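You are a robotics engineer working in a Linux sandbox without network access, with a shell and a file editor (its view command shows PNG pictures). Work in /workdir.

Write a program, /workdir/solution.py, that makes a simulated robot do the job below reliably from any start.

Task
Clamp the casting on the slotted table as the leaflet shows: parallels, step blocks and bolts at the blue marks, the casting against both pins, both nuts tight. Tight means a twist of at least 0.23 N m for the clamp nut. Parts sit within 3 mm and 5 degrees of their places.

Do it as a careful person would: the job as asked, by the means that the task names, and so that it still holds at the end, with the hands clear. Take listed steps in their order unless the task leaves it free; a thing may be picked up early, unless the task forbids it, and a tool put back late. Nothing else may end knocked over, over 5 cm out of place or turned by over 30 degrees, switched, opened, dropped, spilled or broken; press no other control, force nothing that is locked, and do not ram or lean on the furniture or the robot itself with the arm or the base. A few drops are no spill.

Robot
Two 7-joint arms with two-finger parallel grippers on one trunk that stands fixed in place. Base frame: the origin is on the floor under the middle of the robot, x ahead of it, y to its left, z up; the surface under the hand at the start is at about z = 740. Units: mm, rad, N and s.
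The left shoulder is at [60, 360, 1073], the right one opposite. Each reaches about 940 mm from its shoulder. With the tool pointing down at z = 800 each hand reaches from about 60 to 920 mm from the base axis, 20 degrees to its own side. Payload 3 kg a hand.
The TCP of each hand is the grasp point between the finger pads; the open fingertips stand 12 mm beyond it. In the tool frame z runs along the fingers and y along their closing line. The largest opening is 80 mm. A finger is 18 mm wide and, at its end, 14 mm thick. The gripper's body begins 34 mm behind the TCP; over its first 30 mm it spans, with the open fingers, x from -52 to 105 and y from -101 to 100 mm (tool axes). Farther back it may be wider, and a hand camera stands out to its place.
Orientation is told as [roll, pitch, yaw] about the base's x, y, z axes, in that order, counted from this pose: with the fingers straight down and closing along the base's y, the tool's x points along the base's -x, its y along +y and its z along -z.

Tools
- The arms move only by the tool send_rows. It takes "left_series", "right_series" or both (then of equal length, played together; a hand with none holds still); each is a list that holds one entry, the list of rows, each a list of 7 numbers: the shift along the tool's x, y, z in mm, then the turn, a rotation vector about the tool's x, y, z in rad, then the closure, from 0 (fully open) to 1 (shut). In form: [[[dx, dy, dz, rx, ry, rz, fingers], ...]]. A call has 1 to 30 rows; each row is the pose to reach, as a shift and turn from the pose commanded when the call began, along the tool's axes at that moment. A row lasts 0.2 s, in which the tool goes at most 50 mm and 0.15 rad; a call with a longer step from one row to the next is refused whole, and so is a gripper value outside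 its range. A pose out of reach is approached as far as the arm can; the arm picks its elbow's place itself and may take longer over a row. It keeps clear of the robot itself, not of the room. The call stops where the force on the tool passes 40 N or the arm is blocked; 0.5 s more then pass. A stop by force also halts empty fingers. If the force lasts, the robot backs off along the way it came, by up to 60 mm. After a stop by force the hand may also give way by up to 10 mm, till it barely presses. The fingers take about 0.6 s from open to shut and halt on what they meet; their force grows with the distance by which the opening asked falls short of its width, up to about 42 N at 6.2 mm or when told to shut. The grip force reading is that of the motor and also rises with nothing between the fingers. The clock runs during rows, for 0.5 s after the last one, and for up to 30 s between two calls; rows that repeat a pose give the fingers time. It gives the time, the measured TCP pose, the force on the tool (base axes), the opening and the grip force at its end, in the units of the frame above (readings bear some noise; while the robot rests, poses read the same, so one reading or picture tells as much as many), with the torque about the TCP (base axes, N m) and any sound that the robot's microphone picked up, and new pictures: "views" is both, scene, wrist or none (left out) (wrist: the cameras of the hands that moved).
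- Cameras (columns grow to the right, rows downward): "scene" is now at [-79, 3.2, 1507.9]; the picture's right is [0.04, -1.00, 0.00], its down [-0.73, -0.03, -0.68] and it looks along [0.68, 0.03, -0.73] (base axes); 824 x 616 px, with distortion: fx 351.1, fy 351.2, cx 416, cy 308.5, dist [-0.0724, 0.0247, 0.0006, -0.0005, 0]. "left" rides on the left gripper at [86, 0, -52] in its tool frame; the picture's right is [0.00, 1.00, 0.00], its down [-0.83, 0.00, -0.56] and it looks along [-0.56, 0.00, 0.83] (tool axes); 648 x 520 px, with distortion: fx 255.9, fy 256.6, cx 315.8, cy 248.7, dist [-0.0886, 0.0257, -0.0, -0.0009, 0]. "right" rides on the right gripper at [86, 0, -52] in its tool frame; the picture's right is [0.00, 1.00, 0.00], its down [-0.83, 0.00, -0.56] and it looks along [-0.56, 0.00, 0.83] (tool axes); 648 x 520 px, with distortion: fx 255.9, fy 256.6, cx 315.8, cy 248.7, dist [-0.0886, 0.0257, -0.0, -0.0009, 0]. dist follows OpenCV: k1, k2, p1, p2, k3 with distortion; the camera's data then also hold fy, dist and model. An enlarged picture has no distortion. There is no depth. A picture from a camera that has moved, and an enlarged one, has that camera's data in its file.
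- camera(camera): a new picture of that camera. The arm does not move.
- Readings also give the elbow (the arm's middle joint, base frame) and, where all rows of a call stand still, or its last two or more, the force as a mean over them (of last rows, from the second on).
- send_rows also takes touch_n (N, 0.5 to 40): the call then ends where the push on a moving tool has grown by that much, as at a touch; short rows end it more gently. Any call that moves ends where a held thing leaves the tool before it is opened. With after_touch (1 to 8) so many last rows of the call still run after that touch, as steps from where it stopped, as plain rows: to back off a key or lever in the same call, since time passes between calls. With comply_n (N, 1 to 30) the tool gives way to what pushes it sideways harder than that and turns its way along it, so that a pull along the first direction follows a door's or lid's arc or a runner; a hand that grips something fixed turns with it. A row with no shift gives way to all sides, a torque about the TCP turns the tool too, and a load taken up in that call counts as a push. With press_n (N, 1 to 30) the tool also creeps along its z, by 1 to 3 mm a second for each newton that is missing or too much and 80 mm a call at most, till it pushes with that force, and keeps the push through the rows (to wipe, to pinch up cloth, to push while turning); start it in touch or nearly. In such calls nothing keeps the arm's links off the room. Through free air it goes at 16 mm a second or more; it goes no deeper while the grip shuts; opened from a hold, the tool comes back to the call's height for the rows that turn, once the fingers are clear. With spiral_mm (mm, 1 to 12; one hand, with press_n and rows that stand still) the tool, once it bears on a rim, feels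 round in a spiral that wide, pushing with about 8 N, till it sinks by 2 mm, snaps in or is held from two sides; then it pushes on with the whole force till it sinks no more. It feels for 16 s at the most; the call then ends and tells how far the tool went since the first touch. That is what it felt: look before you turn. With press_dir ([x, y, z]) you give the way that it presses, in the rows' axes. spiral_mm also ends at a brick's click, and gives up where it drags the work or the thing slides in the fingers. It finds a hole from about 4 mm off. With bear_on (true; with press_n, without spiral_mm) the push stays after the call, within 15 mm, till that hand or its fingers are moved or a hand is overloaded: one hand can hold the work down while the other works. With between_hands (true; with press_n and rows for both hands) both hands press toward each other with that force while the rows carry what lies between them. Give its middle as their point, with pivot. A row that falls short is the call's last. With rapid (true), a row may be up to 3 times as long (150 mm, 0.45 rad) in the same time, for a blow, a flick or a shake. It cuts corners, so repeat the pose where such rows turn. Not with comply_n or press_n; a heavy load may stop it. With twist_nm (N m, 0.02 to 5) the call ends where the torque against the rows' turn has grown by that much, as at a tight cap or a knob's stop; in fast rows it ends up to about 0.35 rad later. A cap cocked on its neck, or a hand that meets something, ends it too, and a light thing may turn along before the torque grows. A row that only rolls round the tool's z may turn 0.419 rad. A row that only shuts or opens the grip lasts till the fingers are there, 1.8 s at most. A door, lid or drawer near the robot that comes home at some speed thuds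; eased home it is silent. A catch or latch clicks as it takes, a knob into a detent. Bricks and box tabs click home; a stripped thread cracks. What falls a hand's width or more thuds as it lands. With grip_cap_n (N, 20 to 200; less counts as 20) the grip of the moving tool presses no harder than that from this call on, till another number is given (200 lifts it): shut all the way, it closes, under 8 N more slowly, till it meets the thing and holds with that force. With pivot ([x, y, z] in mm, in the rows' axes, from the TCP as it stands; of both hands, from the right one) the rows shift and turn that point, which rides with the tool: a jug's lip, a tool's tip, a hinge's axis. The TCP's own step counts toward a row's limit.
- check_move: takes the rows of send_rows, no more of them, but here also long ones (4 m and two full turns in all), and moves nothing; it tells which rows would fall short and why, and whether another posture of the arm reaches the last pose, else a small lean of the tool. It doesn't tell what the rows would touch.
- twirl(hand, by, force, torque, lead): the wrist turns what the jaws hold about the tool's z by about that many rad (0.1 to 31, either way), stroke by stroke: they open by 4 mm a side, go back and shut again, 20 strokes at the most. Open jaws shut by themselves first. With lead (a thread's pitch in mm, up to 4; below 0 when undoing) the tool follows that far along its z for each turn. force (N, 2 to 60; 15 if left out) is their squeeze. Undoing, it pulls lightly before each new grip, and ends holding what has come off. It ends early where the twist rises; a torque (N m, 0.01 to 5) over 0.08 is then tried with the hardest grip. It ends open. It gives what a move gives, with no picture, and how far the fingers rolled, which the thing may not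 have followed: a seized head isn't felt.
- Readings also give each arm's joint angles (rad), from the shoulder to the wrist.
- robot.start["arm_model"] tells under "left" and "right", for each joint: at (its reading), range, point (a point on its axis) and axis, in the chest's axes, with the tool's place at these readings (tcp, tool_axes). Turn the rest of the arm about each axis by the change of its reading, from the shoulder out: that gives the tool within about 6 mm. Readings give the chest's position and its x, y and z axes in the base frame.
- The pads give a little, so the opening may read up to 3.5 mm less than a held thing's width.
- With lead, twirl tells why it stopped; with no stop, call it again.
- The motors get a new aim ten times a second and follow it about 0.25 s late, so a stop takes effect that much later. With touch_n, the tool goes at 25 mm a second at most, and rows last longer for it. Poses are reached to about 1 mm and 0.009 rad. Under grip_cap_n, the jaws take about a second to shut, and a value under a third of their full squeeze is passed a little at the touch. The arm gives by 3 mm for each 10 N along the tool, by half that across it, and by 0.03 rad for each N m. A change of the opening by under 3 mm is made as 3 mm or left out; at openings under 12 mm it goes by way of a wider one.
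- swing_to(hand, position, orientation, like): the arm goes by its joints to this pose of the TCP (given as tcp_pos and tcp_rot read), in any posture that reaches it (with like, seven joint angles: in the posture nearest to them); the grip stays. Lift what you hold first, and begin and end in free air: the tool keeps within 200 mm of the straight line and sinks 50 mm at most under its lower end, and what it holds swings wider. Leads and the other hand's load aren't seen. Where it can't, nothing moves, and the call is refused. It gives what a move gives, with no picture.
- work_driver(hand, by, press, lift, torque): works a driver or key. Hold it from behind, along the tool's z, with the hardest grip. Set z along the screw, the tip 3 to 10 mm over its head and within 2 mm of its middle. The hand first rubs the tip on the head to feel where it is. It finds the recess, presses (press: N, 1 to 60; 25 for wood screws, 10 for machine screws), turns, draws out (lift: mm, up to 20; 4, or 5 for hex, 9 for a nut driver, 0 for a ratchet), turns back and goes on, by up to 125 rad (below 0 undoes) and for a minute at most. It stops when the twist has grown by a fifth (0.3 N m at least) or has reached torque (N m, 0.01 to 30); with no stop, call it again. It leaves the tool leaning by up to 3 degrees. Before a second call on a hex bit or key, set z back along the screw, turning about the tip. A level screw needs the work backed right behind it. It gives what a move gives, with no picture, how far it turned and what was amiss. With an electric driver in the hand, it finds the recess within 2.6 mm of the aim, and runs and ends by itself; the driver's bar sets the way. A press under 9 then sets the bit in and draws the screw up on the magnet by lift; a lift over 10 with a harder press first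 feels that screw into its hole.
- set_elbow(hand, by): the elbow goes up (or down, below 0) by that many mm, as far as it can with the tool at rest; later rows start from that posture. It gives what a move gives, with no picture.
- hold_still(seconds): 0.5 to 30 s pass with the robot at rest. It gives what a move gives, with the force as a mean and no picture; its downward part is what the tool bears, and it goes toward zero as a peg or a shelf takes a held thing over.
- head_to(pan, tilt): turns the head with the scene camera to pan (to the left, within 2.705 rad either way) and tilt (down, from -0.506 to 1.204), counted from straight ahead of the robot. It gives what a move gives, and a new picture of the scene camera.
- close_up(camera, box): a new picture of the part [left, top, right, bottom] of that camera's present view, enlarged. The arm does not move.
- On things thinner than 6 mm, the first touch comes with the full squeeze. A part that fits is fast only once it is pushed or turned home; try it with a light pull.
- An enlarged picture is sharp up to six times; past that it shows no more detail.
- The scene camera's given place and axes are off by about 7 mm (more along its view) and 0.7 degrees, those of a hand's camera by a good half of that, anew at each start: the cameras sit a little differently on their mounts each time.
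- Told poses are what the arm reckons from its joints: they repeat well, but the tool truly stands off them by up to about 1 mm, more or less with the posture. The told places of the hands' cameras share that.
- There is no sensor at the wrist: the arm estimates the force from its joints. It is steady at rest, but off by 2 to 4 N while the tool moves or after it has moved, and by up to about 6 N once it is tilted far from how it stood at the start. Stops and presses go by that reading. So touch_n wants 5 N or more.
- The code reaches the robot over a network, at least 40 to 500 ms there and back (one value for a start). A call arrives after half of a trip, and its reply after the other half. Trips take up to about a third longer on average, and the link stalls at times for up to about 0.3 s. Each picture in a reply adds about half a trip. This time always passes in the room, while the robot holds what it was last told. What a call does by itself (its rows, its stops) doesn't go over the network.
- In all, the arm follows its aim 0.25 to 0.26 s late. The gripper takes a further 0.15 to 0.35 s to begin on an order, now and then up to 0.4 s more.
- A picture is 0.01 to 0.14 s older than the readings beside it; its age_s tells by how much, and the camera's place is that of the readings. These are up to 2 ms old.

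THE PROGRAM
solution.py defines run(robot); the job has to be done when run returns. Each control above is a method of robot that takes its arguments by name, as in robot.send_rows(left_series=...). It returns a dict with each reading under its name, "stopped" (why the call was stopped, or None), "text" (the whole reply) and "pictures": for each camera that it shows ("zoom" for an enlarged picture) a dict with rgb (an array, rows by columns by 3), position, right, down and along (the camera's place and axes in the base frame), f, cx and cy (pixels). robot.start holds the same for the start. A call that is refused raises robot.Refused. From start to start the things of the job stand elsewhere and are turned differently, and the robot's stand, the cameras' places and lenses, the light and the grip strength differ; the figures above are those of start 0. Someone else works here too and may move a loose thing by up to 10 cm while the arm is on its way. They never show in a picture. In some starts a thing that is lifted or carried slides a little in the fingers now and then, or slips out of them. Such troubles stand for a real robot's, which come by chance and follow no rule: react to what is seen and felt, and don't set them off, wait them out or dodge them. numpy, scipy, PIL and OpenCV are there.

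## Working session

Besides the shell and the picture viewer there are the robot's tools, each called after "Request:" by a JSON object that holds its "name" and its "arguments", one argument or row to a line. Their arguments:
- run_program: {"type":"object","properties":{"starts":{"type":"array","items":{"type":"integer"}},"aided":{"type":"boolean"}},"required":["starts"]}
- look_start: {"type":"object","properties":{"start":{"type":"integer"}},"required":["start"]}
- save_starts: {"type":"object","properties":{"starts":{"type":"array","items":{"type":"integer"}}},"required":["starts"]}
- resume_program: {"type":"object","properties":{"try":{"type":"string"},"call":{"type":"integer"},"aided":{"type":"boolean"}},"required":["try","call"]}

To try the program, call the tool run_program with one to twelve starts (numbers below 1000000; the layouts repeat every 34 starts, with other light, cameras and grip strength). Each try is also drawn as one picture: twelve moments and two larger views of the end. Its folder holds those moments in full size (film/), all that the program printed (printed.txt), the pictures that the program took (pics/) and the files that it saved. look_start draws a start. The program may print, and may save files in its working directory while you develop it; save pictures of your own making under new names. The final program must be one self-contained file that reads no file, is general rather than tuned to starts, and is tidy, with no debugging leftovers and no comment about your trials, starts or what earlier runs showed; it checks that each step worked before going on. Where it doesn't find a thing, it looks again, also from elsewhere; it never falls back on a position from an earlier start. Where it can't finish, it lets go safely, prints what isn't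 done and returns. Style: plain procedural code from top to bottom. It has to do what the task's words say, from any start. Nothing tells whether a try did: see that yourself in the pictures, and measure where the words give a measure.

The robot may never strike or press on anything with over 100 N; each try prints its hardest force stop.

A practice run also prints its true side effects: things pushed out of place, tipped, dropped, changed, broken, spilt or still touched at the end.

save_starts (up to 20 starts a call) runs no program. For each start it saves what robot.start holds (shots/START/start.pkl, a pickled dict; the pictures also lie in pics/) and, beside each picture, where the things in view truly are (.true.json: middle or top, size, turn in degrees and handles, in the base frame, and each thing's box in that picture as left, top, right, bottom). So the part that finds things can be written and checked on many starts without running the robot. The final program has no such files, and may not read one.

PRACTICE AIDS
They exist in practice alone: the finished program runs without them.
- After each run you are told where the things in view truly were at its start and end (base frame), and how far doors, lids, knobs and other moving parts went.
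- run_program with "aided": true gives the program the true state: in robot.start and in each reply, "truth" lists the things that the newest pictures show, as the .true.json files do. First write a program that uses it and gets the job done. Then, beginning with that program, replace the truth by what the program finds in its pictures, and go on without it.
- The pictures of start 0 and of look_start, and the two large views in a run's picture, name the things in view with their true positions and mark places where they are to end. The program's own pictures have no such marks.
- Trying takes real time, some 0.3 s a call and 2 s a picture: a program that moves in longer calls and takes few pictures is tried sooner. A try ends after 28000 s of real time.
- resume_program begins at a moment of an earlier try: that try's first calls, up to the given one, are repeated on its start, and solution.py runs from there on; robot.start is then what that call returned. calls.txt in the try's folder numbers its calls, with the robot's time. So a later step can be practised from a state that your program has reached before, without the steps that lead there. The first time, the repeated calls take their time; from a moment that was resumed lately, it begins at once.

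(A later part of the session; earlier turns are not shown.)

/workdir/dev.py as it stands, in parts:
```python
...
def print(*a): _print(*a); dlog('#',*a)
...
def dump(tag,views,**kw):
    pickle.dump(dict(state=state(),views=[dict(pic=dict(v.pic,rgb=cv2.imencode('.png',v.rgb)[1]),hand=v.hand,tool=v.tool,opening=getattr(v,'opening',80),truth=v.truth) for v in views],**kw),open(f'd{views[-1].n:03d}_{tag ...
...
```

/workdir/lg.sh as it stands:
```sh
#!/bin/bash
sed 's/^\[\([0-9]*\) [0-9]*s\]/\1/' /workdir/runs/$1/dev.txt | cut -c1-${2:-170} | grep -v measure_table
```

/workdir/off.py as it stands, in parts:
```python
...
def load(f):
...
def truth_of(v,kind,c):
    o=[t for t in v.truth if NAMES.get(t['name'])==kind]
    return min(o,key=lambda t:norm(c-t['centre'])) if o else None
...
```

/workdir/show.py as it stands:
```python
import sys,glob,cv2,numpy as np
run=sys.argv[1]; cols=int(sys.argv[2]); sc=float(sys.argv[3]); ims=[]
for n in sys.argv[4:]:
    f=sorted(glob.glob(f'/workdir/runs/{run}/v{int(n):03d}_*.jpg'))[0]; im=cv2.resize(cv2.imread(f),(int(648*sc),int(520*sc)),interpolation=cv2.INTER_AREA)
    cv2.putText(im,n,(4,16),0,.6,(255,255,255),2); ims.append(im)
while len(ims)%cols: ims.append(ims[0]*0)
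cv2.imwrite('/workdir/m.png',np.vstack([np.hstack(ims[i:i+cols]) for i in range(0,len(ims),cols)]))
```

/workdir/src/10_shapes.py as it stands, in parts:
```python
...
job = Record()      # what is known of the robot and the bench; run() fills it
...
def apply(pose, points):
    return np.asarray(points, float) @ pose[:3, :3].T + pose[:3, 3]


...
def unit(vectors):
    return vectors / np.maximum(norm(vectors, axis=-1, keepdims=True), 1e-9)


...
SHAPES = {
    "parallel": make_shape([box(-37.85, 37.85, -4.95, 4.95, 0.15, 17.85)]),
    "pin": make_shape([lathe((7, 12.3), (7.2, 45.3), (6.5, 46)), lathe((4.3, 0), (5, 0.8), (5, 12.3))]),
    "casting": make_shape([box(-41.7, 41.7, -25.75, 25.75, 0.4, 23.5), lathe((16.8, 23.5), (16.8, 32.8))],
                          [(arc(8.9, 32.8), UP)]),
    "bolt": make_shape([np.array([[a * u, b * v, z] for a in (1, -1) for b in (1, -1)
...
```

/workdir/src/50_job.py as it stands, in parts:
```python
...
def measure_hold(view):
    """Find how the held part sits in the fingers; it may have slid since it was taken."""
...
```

```bash
cd /workdir; ./lg.sh 024_start39 150 | sed -n '/STEP left bolt/,$p' | grep -v "stock v.*[0-9] $" | cut -c1-150
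```

```text
188 ==== STEP left bolt
196 stock v40 2.7s washer0.74 strap0.74 bolt0.71 nut0.70 | bolt err [-0.3 -0.1 -0.5] tilt 0.0/0 dyaw -3.4
197 plan bolt 3.4s left cost 4.9 w 10 open 22 at [ 0.   0.  80.5] lean 0/0
200   pick_up v42 bolt 0.79 err [-0.4  0.1 -0.4] tilt 0.3/0 dyaw -3.2
208   hold v43 1.0s 0.85 moved [-0.3  0.4 -0.1] [ 0.3  0.5 -0.1] err [ 0.3  0.4 -0. ] tilt 0.6/0 dyaw -2.7
208   head 2.3  dyaw -0.4
214   lower 0.1
225   sits v44 left bolt True 0.82 [-0.2 -0.3  0. ] 0.1 true [-0.4 -0.2  0.5] 1 tilt 0
225 ==== STEP right bolt
233 stock v45 0.6s washer0.76 strap0.74 bolt0.75 | bolt err [ 0.7  0.3 -0.5] tilt 0.0/0 dyaw -6.6
234 plan bolt 2.2s right cost 4.8 w 10 open 22 at [ 0.   0.  80.5] lean 0/0
237   pick_up v47 bolt 0.76 err [ 0.4  0.7 -0.5] tilt 0.1/0 dyaw -6.0
245   hold v48 1.3s 0.79 moved [ 0.2 -0.3  0.1] [ 0.2  0.2 -0. ] err [-0.1  0.6 -0.5] tilt 0.2/1 dyaw -4.8
245   head 4.8 1 dyaw 0.1
245 !!!! FAULT 39,right bolt,jam
251   lower 0.4
263   hold v49 1.0s 0.75 moved [0.6 0.4 0. ] [-0.7  1.9  0.1] err [0.  0.8 0.2] tilt 1.8/1 dyaw 9.5
263   head -10.0  dyaw -0.5
270   lower 0.1
279   sits v50 right bolt False 0.84 [-1.8  0.5 -0. ] 0.2 true [-1.7  0.8  0.5] -4 tilt 0
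279 # Mishap: the right bolt does not sit in its place.
280 == survey [609.2  15.  740. ]
286 == inspect
292   sits v53 casting True 0.85 [ 1.3 -0.5 -0.3] 0.2 true [ 1.   0.2 -0.6] 0 tilt 0
292   sits v53 left bolt True 0.85 [ 0.5 -0.1 -0. ] 0.2 true [-0.4 -0.2  0.5] 1 tilt 0
292   on table strap 8s None
292 ==== STEP right bolt
300 stock v55 0.9s bolt0.76 nut0.68 | bolt err [-0.5 -0.9 -0.5] tilt 0.0/0 dyaw -0.7
306   sits v57 right bolt True 0.81 [-1.2 -0.  -0. ] 0.1 true [-1.7  0.8  0.5] -4 tilt 0
306 ==== STEP right step block
314 stock v59 0.6s block0.92 | block err [-0.2 -0.5  0. ] tilt 0.0/0 dyaw -0.9
315 plan block 2.9s right cost 8.3 w 36 open 48 at [ 6.   0.  28.4] lean 0/0
318   pick_up v61 block 0.94 err [ 0.1  0.5 -0.6] tilt 0.4/0 dyaw -0.7
326   hold v62 0.8s 0.90 moved [-0.  -0.4  0.6] [ 0.3  0.4 -0. ] err [ 0.3  1.3 -0.3] tilt 0.3/0 dyaw -0.5
332   lower 0.3
335   sits v63 right step block True 0.90 [ 0.7 -0.2 -0. ] 0.4 true [ 1.1 -0.4  0. ] -1 tilt 0
335 ==== STEP left step block
343 stock v64 1.3s block0.69 | block err [-0.1 -0.5 -0.6] tilt 15.7/17 dyaw -1.0
344 plan block 3.4s left cost 14.2 w 24 open 36 at [19.6  0.  35.8] lean 15/25
347   pick_up v66 block 0.88 err [ 0.  -1.5 -0.9] tilt 15.8/17 dyaw 1.8
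355   hold v67 0.8s 0.91 moved [-0.5  0.2  0.8] [ 0.1  0.1 -0. ] err [ 0.7 -0.4 -1.3] tilt 0.4/1 dyaw -0.4
360   lower -0.9
363   sits v68 left step block True 0.83 [-1.3  1.2 -0.1] 0.1 true [-0.6  1.3  0. ] 0 tilt 0
363 ==== STEP left strap
371 stock v69 0.7s strap0.79 washer0.78 | strap err [ 0.6 -0.3  0.5] tilt 0.0/0 dyaw -0.8
372 plan strap 2.3s left cost 7.2 w 26 open 38 at [-5.6  0.   9.3] lean 10/10
375   pick_up v71 strap 0.89 err [ 0.2 -0.9  0.3] tilt 0.2/0 dyaw -0.7
383   hold v72 0.9s 0.83 moved [-0.3  0.9  0.3] [ 0.  -0.2  0.1] err [ 0.9 -1.3  0.4] tilt 0.6/0 dyaw -0.7
383   over_bolt v72 bolt 0.82 err [ 1.4  0.1 -0.9] tilt 0.2/0 dyaw -1.0
383 !!!! FAULT 39,left strap,line
386 # Mishap: the strap slipped out.
387 == survey [628.5 112.6 740. ]
393 == inspect
399   sits v75 right step block True 0.85 [ 0.9 -0.3 -0.1] 0.7 true [ 1.1 -0.4  0. ] -1 tilt 0
399   sits v75 right bolt False 0.79 [-2.2 -0.1  0. ] 0.2 true [-1.7  0.8  0.5] -4 tilt 0
405   sits v77 right bolt True 0.79 [-1.9  0.1  0. ] 0.1 true [-1.7  0.8  0.5] -4 tilt 0
405   sits v75 casting True 0.65 [ 1.1 -1.3  0. ] 0.7 true [ 1.2 -0.8 -0.6] -1 tilt 0
405   sits v75 left bolt False 0.49 [ 0.5 -0.1 -0. ] 0.2 true [0.1 3.  0.5] 1 tilt 3
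411   sits v79 left bolt False 0.46 [ 0.5 -0.1 -0. ] 0.2 true [0.1 3.  0.5] 1 tilt 3
411 # The left bolt seems to be out of its place.
411   sits v75 left step block True 0.81 [-0.9  1.  -0.2] 0.5 true [-0.6  1.3  0. ] 0 tilt 0
411   on table bolt 4s None
411   on table strap 9s None
411   on table nut 8s None
411 ==== STEP left bolt
419 stock v81 1.5s bolt0.53 | bolt err [-0.3 -0.8 -0.5] tilt 0.0/3 dyaw 1.6
425   sits v83 left bolt False 0.44 [-0.9  2.4  0. ] 0.0 true [0.1 3.  0.5] 1 tilt 3
426 plan bolt 1.9s left cost 4.8 w 10 open 22 at [ 0.   0.  80.5] lean 0/0
429   pick_up v85 bolt 0.38 err [-0.3 -1.2 -0.4] tilt 0.9/3 dyaw 1.4
431 # Mishap: the fingers met something at the bolt.
432 == survey [632.4 134.9 740. ]
438 == inspect
444   sits v88 right step block True 0.84 [ 0.9 -0.3 -0.1] 0.7 true [ 1.1 -0.4  0. ] -1 tilt 0
444   sits v88 right bolt False 0.79 [-2.2 -0.1  0. ] 0.2 true [-1.7  0.8  0.5] -4 tilt 0
450   sits v90 right bolt True 0.80 [-1.8  0.1  0. ] 0.2 true [-1.7  0.8  0.5] -4 tilt 0
450   sits v88 casting True 0.64 [ 0.8 -1.9  0. ] 0.4 true [ 0.3 -2.  -0.6] 0 tilt 0
450   sits v88 left step block True 0.84 [-0.9  1.  -0.2] 0.5 true [-0.6  1.3  0. ] 0 tilt 0
450   on table bolt 4s ('0.49', 'err [ 0.6 -0.2 -0.3] tilt 1.0/1 dyaw 0.0')
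450   on table strap 9s ('0.46', 'err [ -2.  -11.7  -4.4] tilt 178.0/16 dyaw -12.0')
450   on table nut 6s None
456 stock v92 1.2s bolt0.46 bolt0.49 strap0.49 | strap err [ -1.9 -12.2  -6.2] tilt 166.4/16 dyaw -2.0
456 plan strap 0.1s None
456 plan strap 0.1s None
456 plan strap 0.1s None
456 plan strap 0.1s None
456 plan strap 0.1s None
456 plan strap 0.1s None
457 plan strap 1.7s left cost 12.6 w 26 open 38 at [-9.2  0.   7.5] lean 46/30
458 plan strap 1.0s left cost 9.8 w 26 open 38 at [-7.4  0.   4.4] lean 36/28
461   pick_up v94 strap 0.18 err [ -1.7 -12.5  -5.9] tilt 166.8/16 dyaw -2.1
461 # Mishap: the strap is not where it was.
462 == survey [629.2  99.3 740. ]
468 == inspect
474   sits v97 right step block True 0.84 [ 0.9 -0.2 -0.1] 0.7 true [ 1.1 -0.4  0. ] -1 tilt 0
474   sits v97 right bolt True 0.81 [-2.2 -0.  -0. ] 0.2 true [-1.7  0.8  0.5] -4 tilt 0
474   sits v97 casting True 0.78 [ 0.8 -1.7 -0. ] 0.4 true [ 0.3 -2.  -0.6] 0 tilt 0
474   sits v97 left step block True 0.81 [-0.9  1.  -0.2] 0.5 true [-0.6  1.3  0. ] 0 tilt 0
474   on table bolt 4s ('0.57', 'err [ 0.5 -0.2  1.1] tilt 1.0/1 dyaw -2.3')
474   on table nut 7s None
480 stock v99 0.6s bolt0.46 bolt0.49 strap0.78 bolt0.57 | strap err [ 0.7  0.4 -1.6] tilt 16.7/16 dyaw -0.2
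481 plan strap 1.6s left cost 5.7 w 26 open 38 at [-4.3  0.  15.3] lean 12/5
484   pick_up v101 strap 0.79 err [ 0.4 -0.7 -1.1] tilt 16.0/16 dyaw -0.6
492   hold v102 0.9s 0.87 moved [ 0.7  1.  -1.1] [0.2 0.3 0. ] err [ 1.3  0.2 -0.3] tilt 0.3/1 dyaw -0.1
498   lower 0.0
500 ==== STEP left bolt
508 stock v103 0.6s bolt0.46 bolt0.49 bolt0.66 | bolt err [-0.1  0.  -0.5] tilt 0.0/0 dyaw 1.2
514   sits v105 left bolt True 0.82 [-0.   0.2  0. ] 0.2 true [-0.4 -0.2  0.5] 1 tilt 0
514 ==== STEP left strap
522 stock v107 1.4s strap0.87 nut0.74 | strap err [-0.3  0.1  0.5] tilt 0.0/0 dyaw -0.2
525 plan strap 5.1s left cost 7.1 w 26 open 38 at [-4.3  0.  15.3] lean 5/5
528   pick_up v109 strap 0.88 err [-0.1  0.3  0.6] tilt 0.1/0 dyaw -0.1
536   hold v110 0.9s 0.86 moved [-0.5  0.9 -0.4] [ 0.  -0.5  0.2] err [ 0.6 -1.9 -0.5] tilt 0.7/1 dyaw -0.6
536   over_bolt v110 bolt 0.79 err [ 1.6 -0.7 -0.8] tilt 0.1/0 dyaw -1.1
543   lower 0.4
546   sits v111 left strap True 0.87 [0.4 0.3 0.1] 0.2 true [ 0.8  1.2 -0.5] 0 tilt 0
546 ==== STEP right strap
554 stock v112 0.7s washer0.75 strap0.81 | strap err [ 0.8 -1.   0.5] tilt 0.0/0 dyaw -0.1
555 plan strap 1.6s right cost 4.5 w 26 open 38 at [-5.1  0.   9.4] lean 0/0
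558   pick_up v114 strap 0.86 err [ 0.7 -0.2  0.5] tilt 0.2/0 dyaw -0.1
566   hold v115 0.9s 0.85 moved [ 0.2 -0.5  0.5] [-0.   0.4  0.5] err [ 0.1  1.  -0.5] tilt 0.3/0 dyaw -0.1
566   over_bolt v115 bolt 0.72 err [-0.4 -0.6 -1. ] tilt 0.1/0 dyaw 2.5
573   lower 0.2
576   sits v116 right strap False 0.82 [-3.  -0.1  0.1] 0.3 true [-2.2  0.6 -0.5] 0 tilt 0
576 # Mishap: the right strap does not sit in its place.
577 == survey [607.8  12.1 740. ]
583 == inspect
589   sits v119 right step block True 0.81 [ 1.4 -0.6 -0. ] 0.5 true [ 1.1 -0.4  0. ] -1 tilt 0
589   sits v119 right bolt True 0.74 [-1.6 -0.4  0. ] 0.0 true [-1.7  0.8  0.5] -4 tilt 0
589   sits v119 casting True 0.85 [ 1.2 -1.9 -0.3] 0.1 true [ 0.3 -2.  -0.6] 0 tilt 0
589   sits v119 left step block True 0.74 [-0.3  1.3 -0.1] 0.5 true [-0.6  1.3  0. ] 0 tilt 0
589   sits v119 left strap True 0.82 [ 1.2  1.  -0.2] 0.9 true [ 0.8  1.2 -0.5] 0 tilt 0
589   on table washer 3s ('0.64', 'err [-43.5 130.3  14.3] tilt 78.6/0 dyaw 15.1')
589 ==== STEP right strap
597 stock v121 0.7s strap0.80 nut0.74 washer0.64 | strap err [-0.1 -0.7  0.5] tilt 0.0/0 dyaw -1.4
603   sits v123 right strap False 0.78 [-3.3 -0.1 -0.2] 0.4 true [-2.2  0.6 -0.5] 0 tilt 0
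604 plan strap 2.5s right cost 4.4 w 26 open 38 at [-5.1  0.   9.4] lean 0/0
607   pick_up v125 strap 0.78 err [-0.3 -0.2  0.3] tilt 0.0/0 dyaw -0.7
614   hold v126 0.9s 0.87 moved [-0.5 -0.3  0.5] [-0.   0.   0.2] err [-0.   1.   0.2] tilt 0.2/0 dyaw -0.8
614   over_bolt v126 bolt 0.76 err [-0.7 -1.2 -1. ] tilt 0.2/0 dyaw 3.7
621   lower 0.3
624   sits v127 right strap False 0.82 [-2.9 -0.7  0.1] 0.5 true [-2.  -0.4 -0.5] -1 tilt 0
624 # Mishap: the right strap does not sit in its place.
625 == survey [607.2  11.7 740. ]
631 == inspect
637   sits v130 right step block True 0.81 [ 1.  -0.6 -0.1] 0.2 true [ 1.1 -0.4  0. ] -1 tilt 0
637   sits v130 right bolt True 0.74 [-1.7 -0.6  0. ] 0.0 true [-1.7  0.8  0.5] -4 tilt 0
637   sits v130 casting True 0.86 [ 1.  -2.  -0.2] 0.3 true [ 0.3 -2.  -0.6] 0 tilt 0
637   sits v130 left step block True 0.76 [-0.8  0.9 -0. ] 0.1 true [-0.6  1.3  0. ] 0 tilt 0
637   sits v130 left strap True 0.84 [ 1.1  0.8 -0.1] 0.9 true [ 0.8  1.2 -0.5] 0 tilt 0
637 ==== STEP right strap
645 stock v132 0.7s strap0.76 nut0.74 washer0.62 | strap err [-0.1 -0.4  0.5] tilt 0.0/0 dyaw -0.5
651   sits v134 right strap False 0.77 [-3.1 -0.8 -0.2] 1.0 true [-2.  -0.4 -0.5] -1 tilt 0
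652 plan strap 2.3s right cost 4.4 w 26 open 38 at [-5.1  0.   9.4] lean 0/0
655   pick_up v136 strap 0.80 err [-0.6  0.3  0.3] tilt 0.2/0 dyaw -0.0
662   hold v137 0.9s 0.85 moved [-0.7 -0.3 -0.2] [-0.   0.1  0.2] err [ 0.1  0.2 -0.5] tilt 0.1/0 dyaw -0.4
662   over_bolt v137 bolt 0.74 err [-0.6 -1.2 -0.9] tilt 0.2/0 dyaw 3.9
669   lower 0.8
672   sits v138 right strap False 0.83 [-2.6  0.4  0.1] 0.3 true [-2.2  0.6 -0.5] 0 tilt 0
672 # Mishap: the right strap does not sit in its place.
673 == survey [607.2  12.  740. ]
679 == inspect
685   sits v141 right step block True 0.83 [ 0.9 -0.5 -0. ] 0.7 true [ 1.1 -0.4  0. ] -1 tilt 0
685   sits v141 right bolt True 0.74 [-1.8 -0.3  0.1] 0.0 true [-1.7  0.8  0.5] -4 tilt 0
685   sits v141 casting True 0.88 [ 0.8 -2.  -0.2] 0.2 true [ 0.3 -2.  -0.6] 0 tilt 0
685   sits v141 left step block True 0.77 [-0.7  1.2 -0.1] 0.1 true [-0.6  1.3  0. ] 0 tilt 0
685   sits v141 left strap True 0.86 [ 0.9  0.9 -0.1] 0.7 true [ 0.8  1.2 -0.5] 0 tilt 0
685 ==== STEP right strap
693 stock v143 0.7s strap0.76 nut0.73 washer0.64 | strap err [ 0.5 -0.4  0.5] tilt 0.0/0 dyaw -0.4
699   sits v145 right strap False 0.75 [-2.8  0.2 -0.3] 0.2 true [-2.2  0.6 -0.5] 0 tilt 0
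700 plan strap 2.4s right cost 4.4 w 26 open 38 at [-5.1  0.   9.4] lean 0/0
703   pick_up v147 strap 0.80 err [0.3 0.5 0.5] tilt 0.1/0 dyaw -0.2
710   hold v148 0.9s 0.84 moved [-0.5 -0.3  0.2] [-0.1  0.4  0.6] err [-0.   0.9 -0.7] tilt 0.5/0 dyaw -0.2
710   over_bolt v148 bolt 0.76 err [-0.4  0.  -1.3] tilt 0.2/0 dyaw 3.3
717   lower 0.7
720   sits v149 right strap False 0.80 [-2.6 -0.3  0.1] 0.6 true [-2.  -0.4 -0.5] -1 tilt 0
720 # Mishap: the right strap does not sit in its place.
721 == survey [607.1  11.2 740. ]
727 == inspect
733   sits v152 right step block True 0.83 [ 1.2 -0.3 -0. ] 0.8 true [ 1.1 -0.4  0. ] -1 tilt 0
733   sits v152 right bolt True 0.75 [-1.6 -0.4  0. ] 0.0 true [-1.6 -0.2  0.5] -4 tilt 0
733   sits v152 casting True 0.88 [ 0.8 -2.  -0.2] 0.2 true [ 0.3 -2.  -0.6] 0 tilt 0
733   sits v152 left step block True 0.76 [-0.9  1.1 -0.1] 0.3 true [-0.6  1.3  0. ] 0 tilt 0
733   sits v152 left strap True 0.86 [ 0.9  0.9 -0.1] 0.7 true [ 0.8  1.2 -0.5] 0 tilt 0
733 ==== STEP right strap
741 stock v154 0.7s strap0.75 nut0.74 washer0.62 | strap err [0.2 0.2 0.5] tilt 0.0/0 dyaw -0.3
747   sits v156 right strap False 0.79 [-2.7 -0.2 -0.1] 0.5 true [-2.  -0.4 -0.5] -1 tilt 0
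748 plan strap 2.4s right cost 4.4 w 26 open 38 at [-5.1  0.   9.4] lean 0/0
751   pick_up v158 strap 0.79 err [-0.3  0.5  0.5] tilt 0.1/0 dyaw 0.1
758   hold v159 0.9s 0.87 moved [-1.3 -0.2  1. ] [0.  0.1 0.3] err [ 0.   1.1 -0.3] tilt 0.3/0 dyaw -0.0
758   over_bolt v159 bolt 0.77 err [-0.3 -0.3 -1. ] tilt 0.2/0 dyaw 3.8
765   lower 0.1
768   sits v160 right strap False 0.81 [-2.5 -0.   0.1] 0.2 true [-2.2  0.6 -0.5] 0 tilt 0
768 # Mishap: the right strap does not sit in its place.
768 # Giving up: too many mishaps.
771 # Not done: the right strap is not in its place; the right washer is not in its place; the left washer is not in its place; the right nut is not i
771 END 1532.8 cpu 198.006535152 MB 371
```

```bash
cd /workdir && ./lg.sh 024_start47 150 | grep -B7 -A1 "Mishap" ; echo; ./lg.sh 024_start81 150 | grep -B2 -A8 "FAULT"; echo;  ./lg.sh 024_start42 150 | grep -B7 -A1 "does not sit\|casting slipped"; echo; ./lg.sh 024_start43 150 | sed -n '/FAULT 43,left bolt/,/STEP right bolt/p' | uniq -f3
```

```text
192 ==== STEP left bolt
200 stock v40 0.7s strap0.81 bolt0.79 | bolt err [ 0.4 -0.2 -0.5] tilt 0.0/0 dyaw 0.8
201 plan bolt 2.4s left cost 5.0 w 10 open 22 at [ 0.   0.  80.5] lean 0/0
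204   pick_up v42 bolt 0.81 err [ 0.4 -0.3 -0.4] tilt 0.4/0 dyaw 0.7
212   hold v43 1.1s 0.82 moved [0.3 0.3 0.5] [0.  0.5 0.1] err [-0.6  0.9  2.3] tilt 0.7/0 dyaw -0.1
212   head -0.6  dyaw -0.7
218   lower 2.7
218 # Mishap: the bolt does not meet the table's top.
223   lower 167.1
--
455   sits v82 right washer True 0.80 [0.4 0.7 0.1] 0.1 true [-0.4  0.6 -0.5] 2 tilt 0
455 ==== STEP left washer
463 stock v83 0.5s washer0.79 | washer err [ 0.3 -0.5  0.6] tilt 0.0/0 dyaw 23.5
464 plan washer 1.1s left cost 8.4 w 25 open 37 at [ 0.   0.  11.5] lean 0/0
467   pick_up v85 washer 0.77 err [0.6 0.  1. ] tilt 0.5/0 dyaw 23.5
475   hold v86 1.0s 0.76 moved [ 1.6  0.6 -1.6] [-0.   0.1 -0. ] err [-0.8  1.1  1.3] tilt 0.3/0 dyaw 23.6
475   over_bolt v86 bolt 0.52 err [ 0.5 -0.9 -0.8] tilt 0.2/0 dyaw -1.2
484 # Mishap: the washer does not go down over the bolt.
490   lower 167.9
--
504   sits v89 left strap True 0.87 [-0.4 -0.9  0.2] 2.0 true [ 0.5 -0.3 -0.5] -2 tilt 0
504   sits v89 casting True 0.83 [0.7 0.  0. ] 0.5 true [ 1.  -0.2 -0.6] -1 tilt 0
504 stock v89 0.2s nut0.79 
504 ==== STEP left washer
512 stock v91 0.4s washer0.76 nut0.81 | washer err [-0.3 -0.2  0.6] tilt 0.0/0 dyaw 42.7
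513 plan washer 0.8s left cost 13.0 w 25 open 37 at [ 0.   0.  13.5] lean 0/0
516   pick_up v93 washer 0.00 err [25.7 96.8  0.6] tilt 0.0/0 dyaw 38.7
516 # Mishap: the washer is not where it was.
517 == survey [452.7 169.5 740. ]

208   hold v43 1.0s 0.85 moved [-0.1  0.6 -0.3] [0.2 0.6 0.1] err [0.7 0.7 1.2] tilt 0.9/1 dyaw -0.4
208   head -0.4  dyaw -0.8
208 !!!! FAULT 81,left bolt,yaw
214   lower 0.9
225   hold v44 1.4s 0.64 moved [ 0.4 -0.5  0.4] [ 0.  -0.3  0. ] err [ 1.  -0.3  1.7] tilt 0.5/0 dyaw 24.0
225   head -25.0  dyaw -0.9
230   lower 1.4
241   sits v45 left bolt True 0.83 [-0.3 -0.6 -0. ] 0.2 true [-0.4  0.4  0.5] 0 tilt 0
241 ==== STEP right bolt
249 stock v46 0.8s washer0.76 strap0.76 bolt0.77 | bolt err [ 0.4 -0.  -0.5] tilt 0.0/0 dyaw -0.7
250 plan bolt 2.4s right cost 4.9 w 10 open 22 at [ 0.   0.  80.5] lean 0/0

185   sits v41 left pin True 0.84 [0.5 0.1 0. ] 0.1 true [0.9 0.5 0. ] 28 tilt 0
185 ==== STEP casting
193 stock v42 1.3s casting0.71 | casting err [ 1.7  0.2 -0.3] tilt 12.7/13 dyaw -0.2
193 plan casting 0.1s None
194 plan casting 1.0s left cost 20.9 w 34 open 46 at [-0.3  0.3 40.2] lean 23/35
197   pick_up v44 casting 0.80 err [2.  0.5 0.1] tilt 12.2/13 dyaw -0.0
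203 STOP send_rows stopped in row 8 (left hand): the held thing left the tool; the commanded pose is now the measured one
203 # Mishap: the casting slipped out.
204 == survey [800.  149.4 740. ]
--
534 stock v98 0.7s strap0.86 | strap err [0.7 0.1 0.5] tilt 0.0/0 dyaw -0.6
537 plan strap 3.8s right cost 10.5 w 26 open 38 at [-7.8  0.  16.5] lean 15/15
540   pick_up v100 strap 0.89 err [1.  1.  0.8] tilt 0.4/0 dyaw -0.8
548   hold v101 0.9s 0.79 moved [-0.5  0.6  0.5] [0.1 0.4 0.8] err [-0.3  0.9 -0.1] tilt 0.4/0 dyaw -0.7
548   over_bolt v101 bolt 0.76 err [-0.4  0.1 -0.5] tilt 0.2/0 dyaw -1.6
556   lower -0.1
559   sits v102 left strap False 0.87 [-2.4 -0.1 -0. ] 0.3 true [-1.2  0.4 -0.5] 0 tilt 0
559 # Mishap: the left strap does not sit in its place.
560 == survey [774.6 -25.  740. ]

210 !!!! FAULT 43,left bolt,line
214 # Mishap: the bolt met something.
219   lower 177.5
221 == survey [625.4 -11.5 740. ]
227 stock v44 8.5s nut0.45 bolt0.76 strap0.53 washer0.84 strap0.77 block0.81 bolt0.46 nut0.81 washer0.72 block0.71 
227 == inspect
233   sits v46 casting True 0.84 [ 1.4  0.6 -0.1] 0.1 true [ 2.1  0.9 -0.6] 1 tilt 0
233 stock v46 0.3s nut0.45 bolt0.76 strap0.53 bolt0.46 washer0.72 block0.76 
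233   on table bolt 5s None
233   on table strap 8s None
233   on table nut 6s None
233 ==== STEP left bolt
241 stock v48 2.1s bolt0.78 strap0.78 washer0.76 | bolt err [-0.1  0.3 -0.4] tilt 0.0/0 dyaw 1.9
242 plan bolt 2.7s right cost 4.9 w 10 open 22 at [ 0.   0.  80.5] lean 0/0
245   pick_up v50 bolt 0.82 err [ 0.1  0.1 -0.3] tilt 0.6/0 dyaw 1.7
253   hold v51 1.0s 0.88 moved [-0.  -0.1 -0.5] [-0.3  0.6 -0. ] err [ 0.7 -0.8 -0.1] tilt 0.6/0 dyaw 0.6
253   head 0.7 0 dyaw 1.3
257   lower 0.3
268   sits v52 left bolt True 0.85 [0.5 0.6 0. ] 0.1 true [0.3 1.1 0.5] 0 tilt 0
268 ==== STEP right bolt
```

```bash
cd /workdir && ./lg.sh 024_start43 150 | sed -n '/^268 ==== STEP right bolt/,/STEP right step/p' | uniq -f4; sed -n 475,486p runs/024_start47/calls.txt | tr '\n' ';'; echo; ./lg.sh 024_start40 150 | sed -n '/FAULT 40,left bolt/,/STEP right step/p' | uniq -f4;  python3 show.py 024_start47 3 0.8 43 81 86
```

```text
268 ==== STEP right bolt
276 stock v53 2.5s bolt0.41 | bolt err [ 307.1 -724.8  -45.4] tilt 93.4/0 dyaw 1.6
276 plan bolt 0.3s None
276 # Mishap: no way to get hold of the bolt.
277 == survey [ 800. -500.  740.]
283 stock v55 2.2s strap0.75 block0.49 washer0.76 bolt0.45 
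283 == inspect
289   sits v57 left bolt True 0.79 [ 0.3  0.8 -0. ] 0.1 true [0.3 1.1 0.5] 0 tilt 0
289   sits v57 casting True 0.80 [1.2 0.7 0.1] 0.3 true [ 2.1  0.9 -0.6] 1 tilt 0
289 stock v57 0.3s nut0.45 block0.84 bolt0.45 
289   on table bolt 4s None
289   on table nut 5s None
289 ==== STEP right bolt
297 stock v59 1.4s  | bolt err [ 216.1 -188.5  -49.5] tilt 93.4/0 dyaw -6.5
303 stock v61 0.5s nut0.45 bolt0.88 block0.84 | bolt err [-0.1 -0.  -0.5] tilt 0.0/0 dyaw -0.5
304 plan bolt 2.3s right cost 5.2 w 10 open 22 at [ 0.   0.  80.5] lean 0/0
307   pick_up v63 bolt 0.82 err [ 0.5 -0.3 -0.4] tilt 0.6/0 dyaw 0.5
314   hold v64 0.9s 0.83 moved [ 0.1 -0.5 -0.2] [-0.2  0.9  0. ] err [ 1.4 -0.5 -0.3] tilt 0.7/0 dyaw 0.2
314   head 0.8 0 dyaw 1.0
320   lower 0.3
331   sits v65 right bolt True 0.84 [-0.1  1.  -0. ] 0.3 true [0.9 0.8 0.5] 1 tilt 0
331 ==== STEP right step block
475 882.2 s close_up;476 884.3 s send_rows;477 885.2 s send_rows;478 886.2 s send_rows;479 887.1 s send_rows;480 889.1 s send_rows;481 891.3 s send_rows;482 908.6 s send_rows;483 910.4 s send_rows;484 912.0 s send_rows;485 914.9 s send_rows;486 915.2 s check_move;
208 !!!! FAULT 40,left bolt,carry
211 # Mishap: the bolt slipped out.
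212 == survey [673.5 118.  740. ]
218 stock v43 1.2s washer0.86 strap0.78 block0.92 nut0.90 strap0.87 washer0.76 nut0.78 block0.88 bolt0.80 
218 == inspect
224   sits v45 casting True 0.82 [ 1.1  1.4 -0. ] 0.2 true [ 1.7  1.4 -0.6] 0 tilt 0
224 stock v45 0.2s washer0.86 strap0.78 block0.92 bolt0.79 nut0.90 
224 ==== STEP left bolt
232 stock v47 0.6s strap0.87 washer0.76 nut0.79 block0.86 bolt0.87 | bolt err [ 0.1  0.1 -0.5] tilt 0.0/0 dyaw -0.2
233 plan bolt 2.3s left cost 4.9 w 10 open 22 at [ 0.   0.  80.5] lean 0/0
236   pick_up v49 bolt 0.90 err [ 0.2  0.4 -0.2] tilt 0.3/0 dyaw -0.4
243   hold v50 1.0s 0.87 moved [-0.8  0.7 -0.7] [0.3 0.2 0.1] err [ 0.1 -0.5  0.4] tilt 0.1/1 dyaw 0.4
243   head -1.1  dyaw -0.7
249   lower 0.6
260   sits v51 left bolt True 0.88 [-0.3 -0.3  0. ] 0.1 true [ 0.7 -0.6  0.5] 1 tilt 0
260 ==== STEP right bolt
268 stock v52 0.6s washer0.76 strap0.81 bolt0.71 | bolt err [ 0.1  0.6 -0.5] tilt 0.0/0 dyaw -2.9
269 plan bolt 2.3s right cost 5.1 w 10 open 22 at [ 0.   0.  80.5] lean 0/0
272   pick_up v54 bolt 0.74 err [-0.1  0.7 -0.3] tilt 0.5/0 dyaw -2.5
280   hold v55 1.0s 0.83 moved [-0.1  0.9 -0.8] [ 0.3  0.5 -0. ] err [0.3 0.6 0.3] tilt 0.6/0 dyaw -1.8
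280   head 1.8  dyaw -0.0
287   lower 0.2
298   sits v56 right bolt True 0.81 [0.4 0.1 0. ] 0.4 true [-0.4 -0.4  0.5] 1 tilt 0
298 ==== STEP right step block
```

View /workdir/m.png

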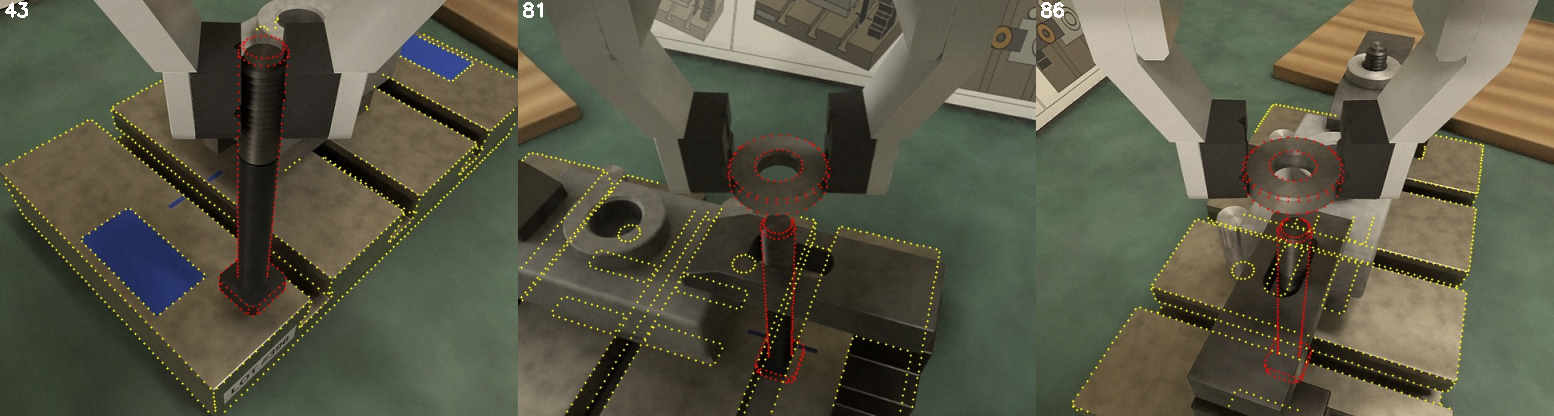

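```bash
cd /workdir && cat > t28.py <<'E'
from off import *
R={}
for f in sorted(glob.glob('runs/02[1-9]*/d*_hold.pkl')):
    d,V=load(f); v=V[0]; k=job.held.kind; c=SHAPES[k].centre; h0=job.hold
    try: measure_hold(v)
    except Trouble: continue
    t=truth_of(v,k,apply(v.tool@job.hold,c))
    if not t: continue
    tc=apply(inv(v.tool),t['centre']); eye=apply(inv(v.tool),v.camera[:3,3]); s=unit(tc-eye); ax=np.array([s,[0,1,0],np.cross([0,1,0],s)])
    R.setdefault(k,[]).append((f[5:-9],v.hand,ax@(apply(h0,c)-tc),ax@(apply(job.hold,c)-tc)))
pickle.dump(R,open('t28.pkl','wb'))
for k,r in R.items():
    a=np.array([x[2] for x in r]); b=np.array([x[3] for x in r]); ok=norm(a,axis=1)<3
    print(k,ok.sum(),'prior',a[ok].mean(0),a[ok].std(0),'fit',b[ok].mean(0),b[ok].std(0),'moved',(b-a)[ok].mean(0),(b-a)[ok].std(0))
    for x in r:
        if norm(x[2])>=3 or norm(x[3])>2: print('    ',*x)
E
time python3 t28.py
```

```text
parallel 45 prior [ 0.26 -0.   -0.38] [0.73 0.44 0.82] fit [ 0.4  -0.2  -0.27] [0.98 0.55 0.57] moved [ 0.14 -0.2   0.11] [0.93 0.46 0.76]
     023_start18/d022 right [-170.69 -162.92    2.92] [-170.92 -163.28    2.9 ]
     023_start38/d018 right [ 1.47  0.16 -1.39] [ 1.11 -0.79 -1.48]
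     024_start42/d025 right [ 0.26  0.84 -1.08] [5.47 1.42 0.86]
pin 51 prior [ 0.09  0.02 -0.26] [0.73 0.56 0.58] fit [ 0.34 -0.2  -0.34] [0.53 0.62 0.52] moved [ 0.25 -0.23 -0.08] [0.62 0.54 0.44]
     021_start12/d079 right [-2.38  0.42 -1.92] [-1.42 -0.14 -0.4 ]
casting 22 prior [ 0.57 -0.02 -0.12] [0.78 0.49 0.57] fit [ 0.92 -0.08 -0.6 ] [0.53 0.54 0.62] moved [ 0.35 -0.05 -0.48] [0.64 0.53 0.48]
     021_start9/d045 left [ 0.42 -1.09  0.51] [ 2.19 -0.95  0.71]
     024_start40/d038 left [ 2.24  0.21 -0.01] [ 1.92  1.07 -1.89]
bolt 45 prior [ 0.15  0.04 -0.2 ] [0.72 0.51 0.67] fit [-0.07 -0.07 -0.37] [0.73 0.58 0.55] moved [-0.22 -0.11 -0.17] [0.39 0.47 0.47]
     023_start47/d043 left [-8.13 -0.54 -5.44] [-1.36  0.14  0.23]
     023_start47/d051 right [ 0.93  0.31 -1.17] [ 1.31  0.03 -1.63]
     024_start47/d043 left [-2.48  0.07 -1.35] [-2.35  0.4  -0.76]
block 43 prior [ 0.18 -0.01 -0.49] [0.72 0.37 0.57] fit [ 0.81 -0.14 -0.55] [0.5  0.58 0.47] moved [ 0.63 -0.13 -0.06] [0.62 0.53 0.44]
     023_start18/d061 left [ 0.44  0.15 -1.12] [ 1.37 -0.7  -1.48]
     023_start19/d068 left [-0.2  -0.57 -1.37] [ 1.31 -1.41 -0.93]
     023_start38/d057 right [ 1.18 -0.07 -1.59] [ 1.47 -1.42 -1.63]
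     024_start43/d069 right [-0.24  0.14 -4.1 ] [ 0.77 -0.62  0.27]
strap 46 prior [ 0.26  0.06 -0.39] [0.67 0.44 0.65] fit [ 0.58 -0.02 -0.36] [0.48 0.6  0.5 ] moved [ 0.32 -0.08  0.03] [0.53 0.59 0.53]
     023_start38/d072 right [ 0.54 -0.03 -0.54] [ 1.43 -1.18 -1.01]
     024_start39/d110 left [ 1.61 -0.01  0.08] [ 1.72  0.94 -0.58]
washer 37 prior [ 0.37  0.03 -0.34] [0.53 0.59 0.57] fit [-0.19 -0.2  -0.37] [0.73 0.61 0.51] moved [-0.56 -0.23 -0.03] [0.55 0.52 0.38]
     021_start9/d096 right [-1.1  -0.48  1.4 ] [-2.11 -0.6   1.13]
nut 35 prior [ 0.42 -0.1  -0.25] [0.57 0.54 0.54] fit [ 0.53 -0.28 -0.42] [0.53 0.58 0.57] moved [ 0.11 -0.17 -0.17] [0.43 0.44 0.43]
     022_start36/d095 left [ 0.48 -1.33 -1.13] [ 0.39 -1.78 -1.28]
     022_start41/d083 right [ 0.87 -0.17 -4.2 ] [ 1.46 -0.13 -0.75]
real	4m39.695s
user	4m31.780s
sys	0m7.717s
```

```bash
cd /workdir && python3 - <<'E'
import re,glob,collections
N=collections.Counter()
for r in sorted(glob.glob('runs/01[89]*')+glob.glob('runs/02[1-9]*')):
    T={int(l.split()[0]):float(l.split()[1]) for l in open(r+'/calls.txt') if l[0].isdigit()}
    h=None
    for l in open(r+'/dev.txt'):
        m=re.match(r'\[(\d+) ',l)
        if not m: continue
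        n=int(m[1])
        if 'STEP' in l: step=l.split('STEP ')[1].strip(); h=None
        if 'hold v' in l: h=n
        if h and ('lower' in l or 'Mishap' in l or 'sits' in l):
            k=step.split()[-1]
            if k in('pin','washer','strap') and n in T:
                N[k]+=1
                d=[round(T[i+1]-T[i],1) for i in range(h,n)]
                if not any(4.1<=x<=4.9 for x in d[:6]): print(r[5:],step,d,l.split(']')[1].strip()[:30])
            h=None
print(N)
E
```

```text
018_start0 right pin [2.1, 1.1, 1.2, 1.1, 3.8, 3.3, 2.2] lower 0.1
018_start0 left pin [2.2, 1.2, 1.1, 1.2, 3.9, 3.4, 2.0] lower -0.1
018_start0 right strap [3.7, 1.2, 1.1, 1.2, 3.9, 6.0, 2.1] lower 0.1
018_start0 right washer [2.2, 1.0, 1.2, 1.3, 3.5, 2.3, 1.3, 1.8, 0.4] sits v76 right washer True 0.8
018_start14 right pin [1.8, 0.8, 0.8, 0.8, 3.5, 3.2, 1.7] lower 0.0
018_start14 left pin [1.6, 0.8, 0.7, 0.8, 3.6, 2.7, 1.7] lower 0.2
018_start14 left strap [2.7, 0.8, 0.8, 3.4, 5.6, 1.6] lower -0.1
018_start14 right strap [3.3, 0.8, 0.8, 0.8, 3.3, 6.0, 1.8] lower -0.2
018_start14 right washer [1.7, 0.8, 0.8, 3.5, 1.8, 1.2, 1.3, 0.1] sits v88 right washer True 0.7
018_start14 left washer [1.8, 0.8, 0.8, 0.8, 3.3, 1.8, 1.0, 1.4, 0.0] sits v93 left washer True 0.81
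018_start9 left pin [2.2, 1.1, 1.0, 1.1, 3.8, 3.3, 1.9] lower 0.1
018_start9 left strap [3.7, 1.1, 1.2, 1.0, 3.9, 6.3, 1.7] lower -0.4
018_start9 right strap [3.5, 1.2, 1.0, 1.1, 3.6, 5.4, 2.0] lower 0.1
018_start9 right washer [2.1, 1.1, 1.1, 3.8, 1.9, 1.4, 1.8, 0.3] sits v80 right washer True 0.7
018_start9 left washer [2.0, 1.1, 1.0, 1.1, 3.5, 1.9, 1.7, 1.7, 0.3] sits v85 left washer True 0.79
021_start12 right pin [1.6, 0.8, 0.8, 0.7, 3.6, 2.8, 1.8] lower 0.1
021_start12 left pin [1.5, 0.8, 0.8, 0.7, 3.3, 2.5, 17.1, 1.9, 1.8] lower 6.0
021_start12 left pin [1.8, 0.9, 0.7, 0.8, 2.2, 1.8] lower 0.4
021_start12 left pin [1.5, 0.8, 0.7, 0.8, 3.6, 1.7, 1.4] lower 8.6
021_start12 left pin [1.9, 0.7, 0.8, 0.8, 3.1, 3.1, 1.6] lower 0.4
021_start12 left strap [2.6, 0.7, 0.8, 0.8, 3.5, 5.8, 1.6] lower -0.4
021_start12 right strap [2.6, 0.8, 0.8, 0.7, 3.6, 6.0] lower -3.6
021_start12 right washer [1.6, 0.8, 0.8, 0.7, 3.6, 1.4, 1.4, 2.6, 0.1] sits v169 right washer True 0.
021_start12 left washer [1.6, 0.8, 0.7, 0.8, 3.6, 1.7, 1.0, 2.6, 0.0] sits v174 left washer True 0.8
021_start16 left pin [1.9, 1.0, 1.0, 0.9, 3.8, 3.0, 1.9] lower 0.3
021_start16 right strap [3.5, 0.9, 1.0, 1.0, 3.5, 6.0, 1.8] lower -0.0
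021_start16 right washer [2.0, 1.0, 0.9, 1.0, 3.7, 1.8, 1.7, 2.8, 0.2] sits v102 right washer True 0.
021_start6 right pin [1.7] # Mishap: the pin slipped out.
021_start6 right pin [2.1, 1.0, 1.0, 1.0, 2.6, 2.0] lower 0.2
021_start6 right pin [2.3, 1.0, 0.9, 1.0, 2.4, 2.0] lower -0.2
021_start6 right pin [2.1, 1.0, 0.9, 2.7, 1.9] lower 0.1
021_start6 right pin [2.1, 1.0, 3.1, 1.6] lower 0.0
021_start6 right pin [2.0, 1.0, 3.3, 1.9] lower -0.6
021_start9 left pin [2.2, 1.1, 1.0, 1.2, 3.8, 3.6, 2.1] lower 0.0
021_start9 right strap [3.7, 1.1, 1.0, 1.2, 3.7, 5.8, 1.9] lower 0.2
021_start9 left washer [2.1, 1.2, 1.0, 1.1, 3.8, 1.9, 1.5, 2.8, 0.4] sits v102 left washer True 0.7
022_start35 right pin [1.7, 0.8, 0.8, 0.7, 3.4, 3.0, 1.8] lower -0.2
022_start35 left pin [1.7, 0.8, 0.8, 0.7, 3.4, 2.8, 1.5] lower 0.0
022_start35 left strap [3.5, 0.8, 0.7, 0.8, 3.4, 5.5, 1.4] lower 0.6
022_start35 right strap [3.2, 0.7, 0.8, 0.8, 3.3, 5.5, 1.6] lower 0.1
022_start35 right washer [1.8, 0.7, 0.9, 0.8, 3.3, 1.6, 1.2, 2.5, 0.1] sits v74 right washer True 0.7
022_start35 left washer [1.9, 0.8, 0.8, 0.8, 3.5, 1.6, 1.1, 2.6, 0.1] sits v79 left washer True 0.74
022_start36 right pin [1.9, 0.9, 0.9, 0.9, 3.7, 3.0, 1.8] lower -0.4
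022_start36 left pin [1.9, 0.9, 0.9, 0.9, 3.7, 2.8, 1.8] lower -0.2
022_start36 left strap [3.7, 0.9, 0.9, 0.9, 3.7, 5.7, 1.7] lower 0.5
022_start36 right strap [3.4, 0.8, 1.0, 0.9, 3.4, 5.7, 1.6] lower 0.1
022_start36 right washer [2.2, 0.9, 0.9, 0.9, 3.7, 1.7, 1.1, 2.7, 0.2] sits v74 right washer True 0.6
022_start36 left washer [1.9, 0.9, 0.9, 0.9, 3.5, 1.7, 1.1, 2.7, 0.2] sits v79 left washer True 0.80
022_start37 right pin [2.0, 0.8, 0.8, 0.9, 3.4, 3.3, 1.6] lower 0.1
022_start37 left pin [2.0, 0.9, 0.8, 3.5, 3.1, 1.6] lower -0.2
022_start41 right pin [1.9, 0.9, 0.8, 0.9, 3.4, 2.9, 1.8] lower -0.7
022_start41 left pin [1.9, 0.8, 0.9, 0.8, 3.9, 3.2, 1.7] lower -0.0
022_start41 left strap [3.6, 0.9, 0.8, 0.9, 3.4, 6.0, 1.6] lower 0.7
022_start41 right strap [3.4, 0.8, 0.8, 0.9, 3.5, 5.2, 1.7] lower 0.1
022_start41 right washer [1.9, 0.9, 0.8, 0.9, 3.6, 1.6, 1.3, 2.6, 0.2] sits v74 right washer True 0.7
022_start41 left washer [1.9, 0.9, 0.8, 0.9, 3.7, 1.6, 1.6, 2.6, 0.2] sits v79 left washer True 0.78
022_start44 right pin [2.2, 1.3, 1.1, 1.2, 3.9, 2.1, 2.0] lower 9.3
022_start44 left pin [2.3, 1.1, 1.1, 1.1, 3.7, 3.5, 2.2] lower 0.0
022_start44 left strap [4.0, 1.1, 1.1, 1.2, 3.7, 6.3, 1.9] lower -0.0
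022_start44 right strap [3.7, 1.3, 1.1, 1.1, 3.7, 6.1, 2.0] lower 0.4
022_start44 right washer [2.4, 1.4, 1.1, 1.1, 3.5, 2.1, 1.6, 2.9, 0.4] sits v84 right washer True 0.7
022_start44 left washer [2.3, 1.1, 1.1, 1.0, 3.7, 1.9, 1.5, 3.0, 0.4] sits v89 left washer True 0.79
022_start45 left pin [2.1, 0.9, 1.0, 3.9, 3.2, 1.9] lower 0.4
022_start45 left strap [3.6, 1.0, 1.0, 0.9, 3.8, 6.2, 1.8] lower -0.5
022_start45 right strap [3.3, 1.0, 0.9, 1.0, 3.6, 5.8, 2.0] lower 0.7
022_start45 right washer [2.0, 0.9, 1.0, 1.0, 3.3, 1.8, 1.3, 2.8, 0.2] sits v74 right washer True 0.7
022_start45 left washer [2.0, 1.1, 1.0, 1.0, 3.9, 1.8, 1.2, 2.7, 0.3] sits v79 left washer True 0.75
023_start17 right pin [1.7, 0.8, 0.8, 0.8, 3.3, 1.7, 3.6, 2.3] lower 0.1
023_start18 left washer [2.3, 1.1, 1.2, 1.1, 5.0, 1.7, 1.6, 2.9, 0.4] sits v87 left washer True 0.77
023_start19 right washer [1.8, 0.9, 5.2, 1.2, 1.8, 2.7, 0.2] sits v84 right washer True 0.7
023_start19 left washer [2.1, 0.9, 5.1, 1.3, 1.6, 2.7, 0.2] sits v89 left washer True 0.81
023_start37 right pin [1.8, 0.8, 0.8, 0.9, 4.0, 3.5, 2.2] lower -0.4
023_start37 left pin [1.7, 0.9, 0.8, 0.9, 4.0, 3.2, 2.2] lower -0.0
023_start37 right strap [3.3, 0.8, 0.9, 0.9, 4.0, 5.4, 1.7] lower 0.7
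023_start38 left pin [1.8, 0.8, 5.1, 3.3, 2.1] lower -0.4
023_start38 left washer [1.9, 0.8, 5.3, 1.2, 1.1, 2.6, 0.2] sits v83 left washer True 0.81
024_start39 left strap [2.4, 1.6, 2.0] # Mishap: the strap slipped ou
024_start40 right washer [1.7] # Mishap: the washer slipped o
024_start42 left strap [2.2, 0.9, 0.8, 0.8, 2.6, 1.9] lower -0.2
024_start43 right washer [1.6, 0.8, 0.8, 0.8, 3.8, 1.3, 1.0, 2.6, 0.1] sits v103 right washer True 0.
024_start47 left washer [2.1, 0.9, 1.0, 0.9, 2.0, 2.2, 17.3, 1.8, 1.6] # Mishap: the washer does not 
Counter({'pin': 58, 'strap': 51, 'washer': 43})
```

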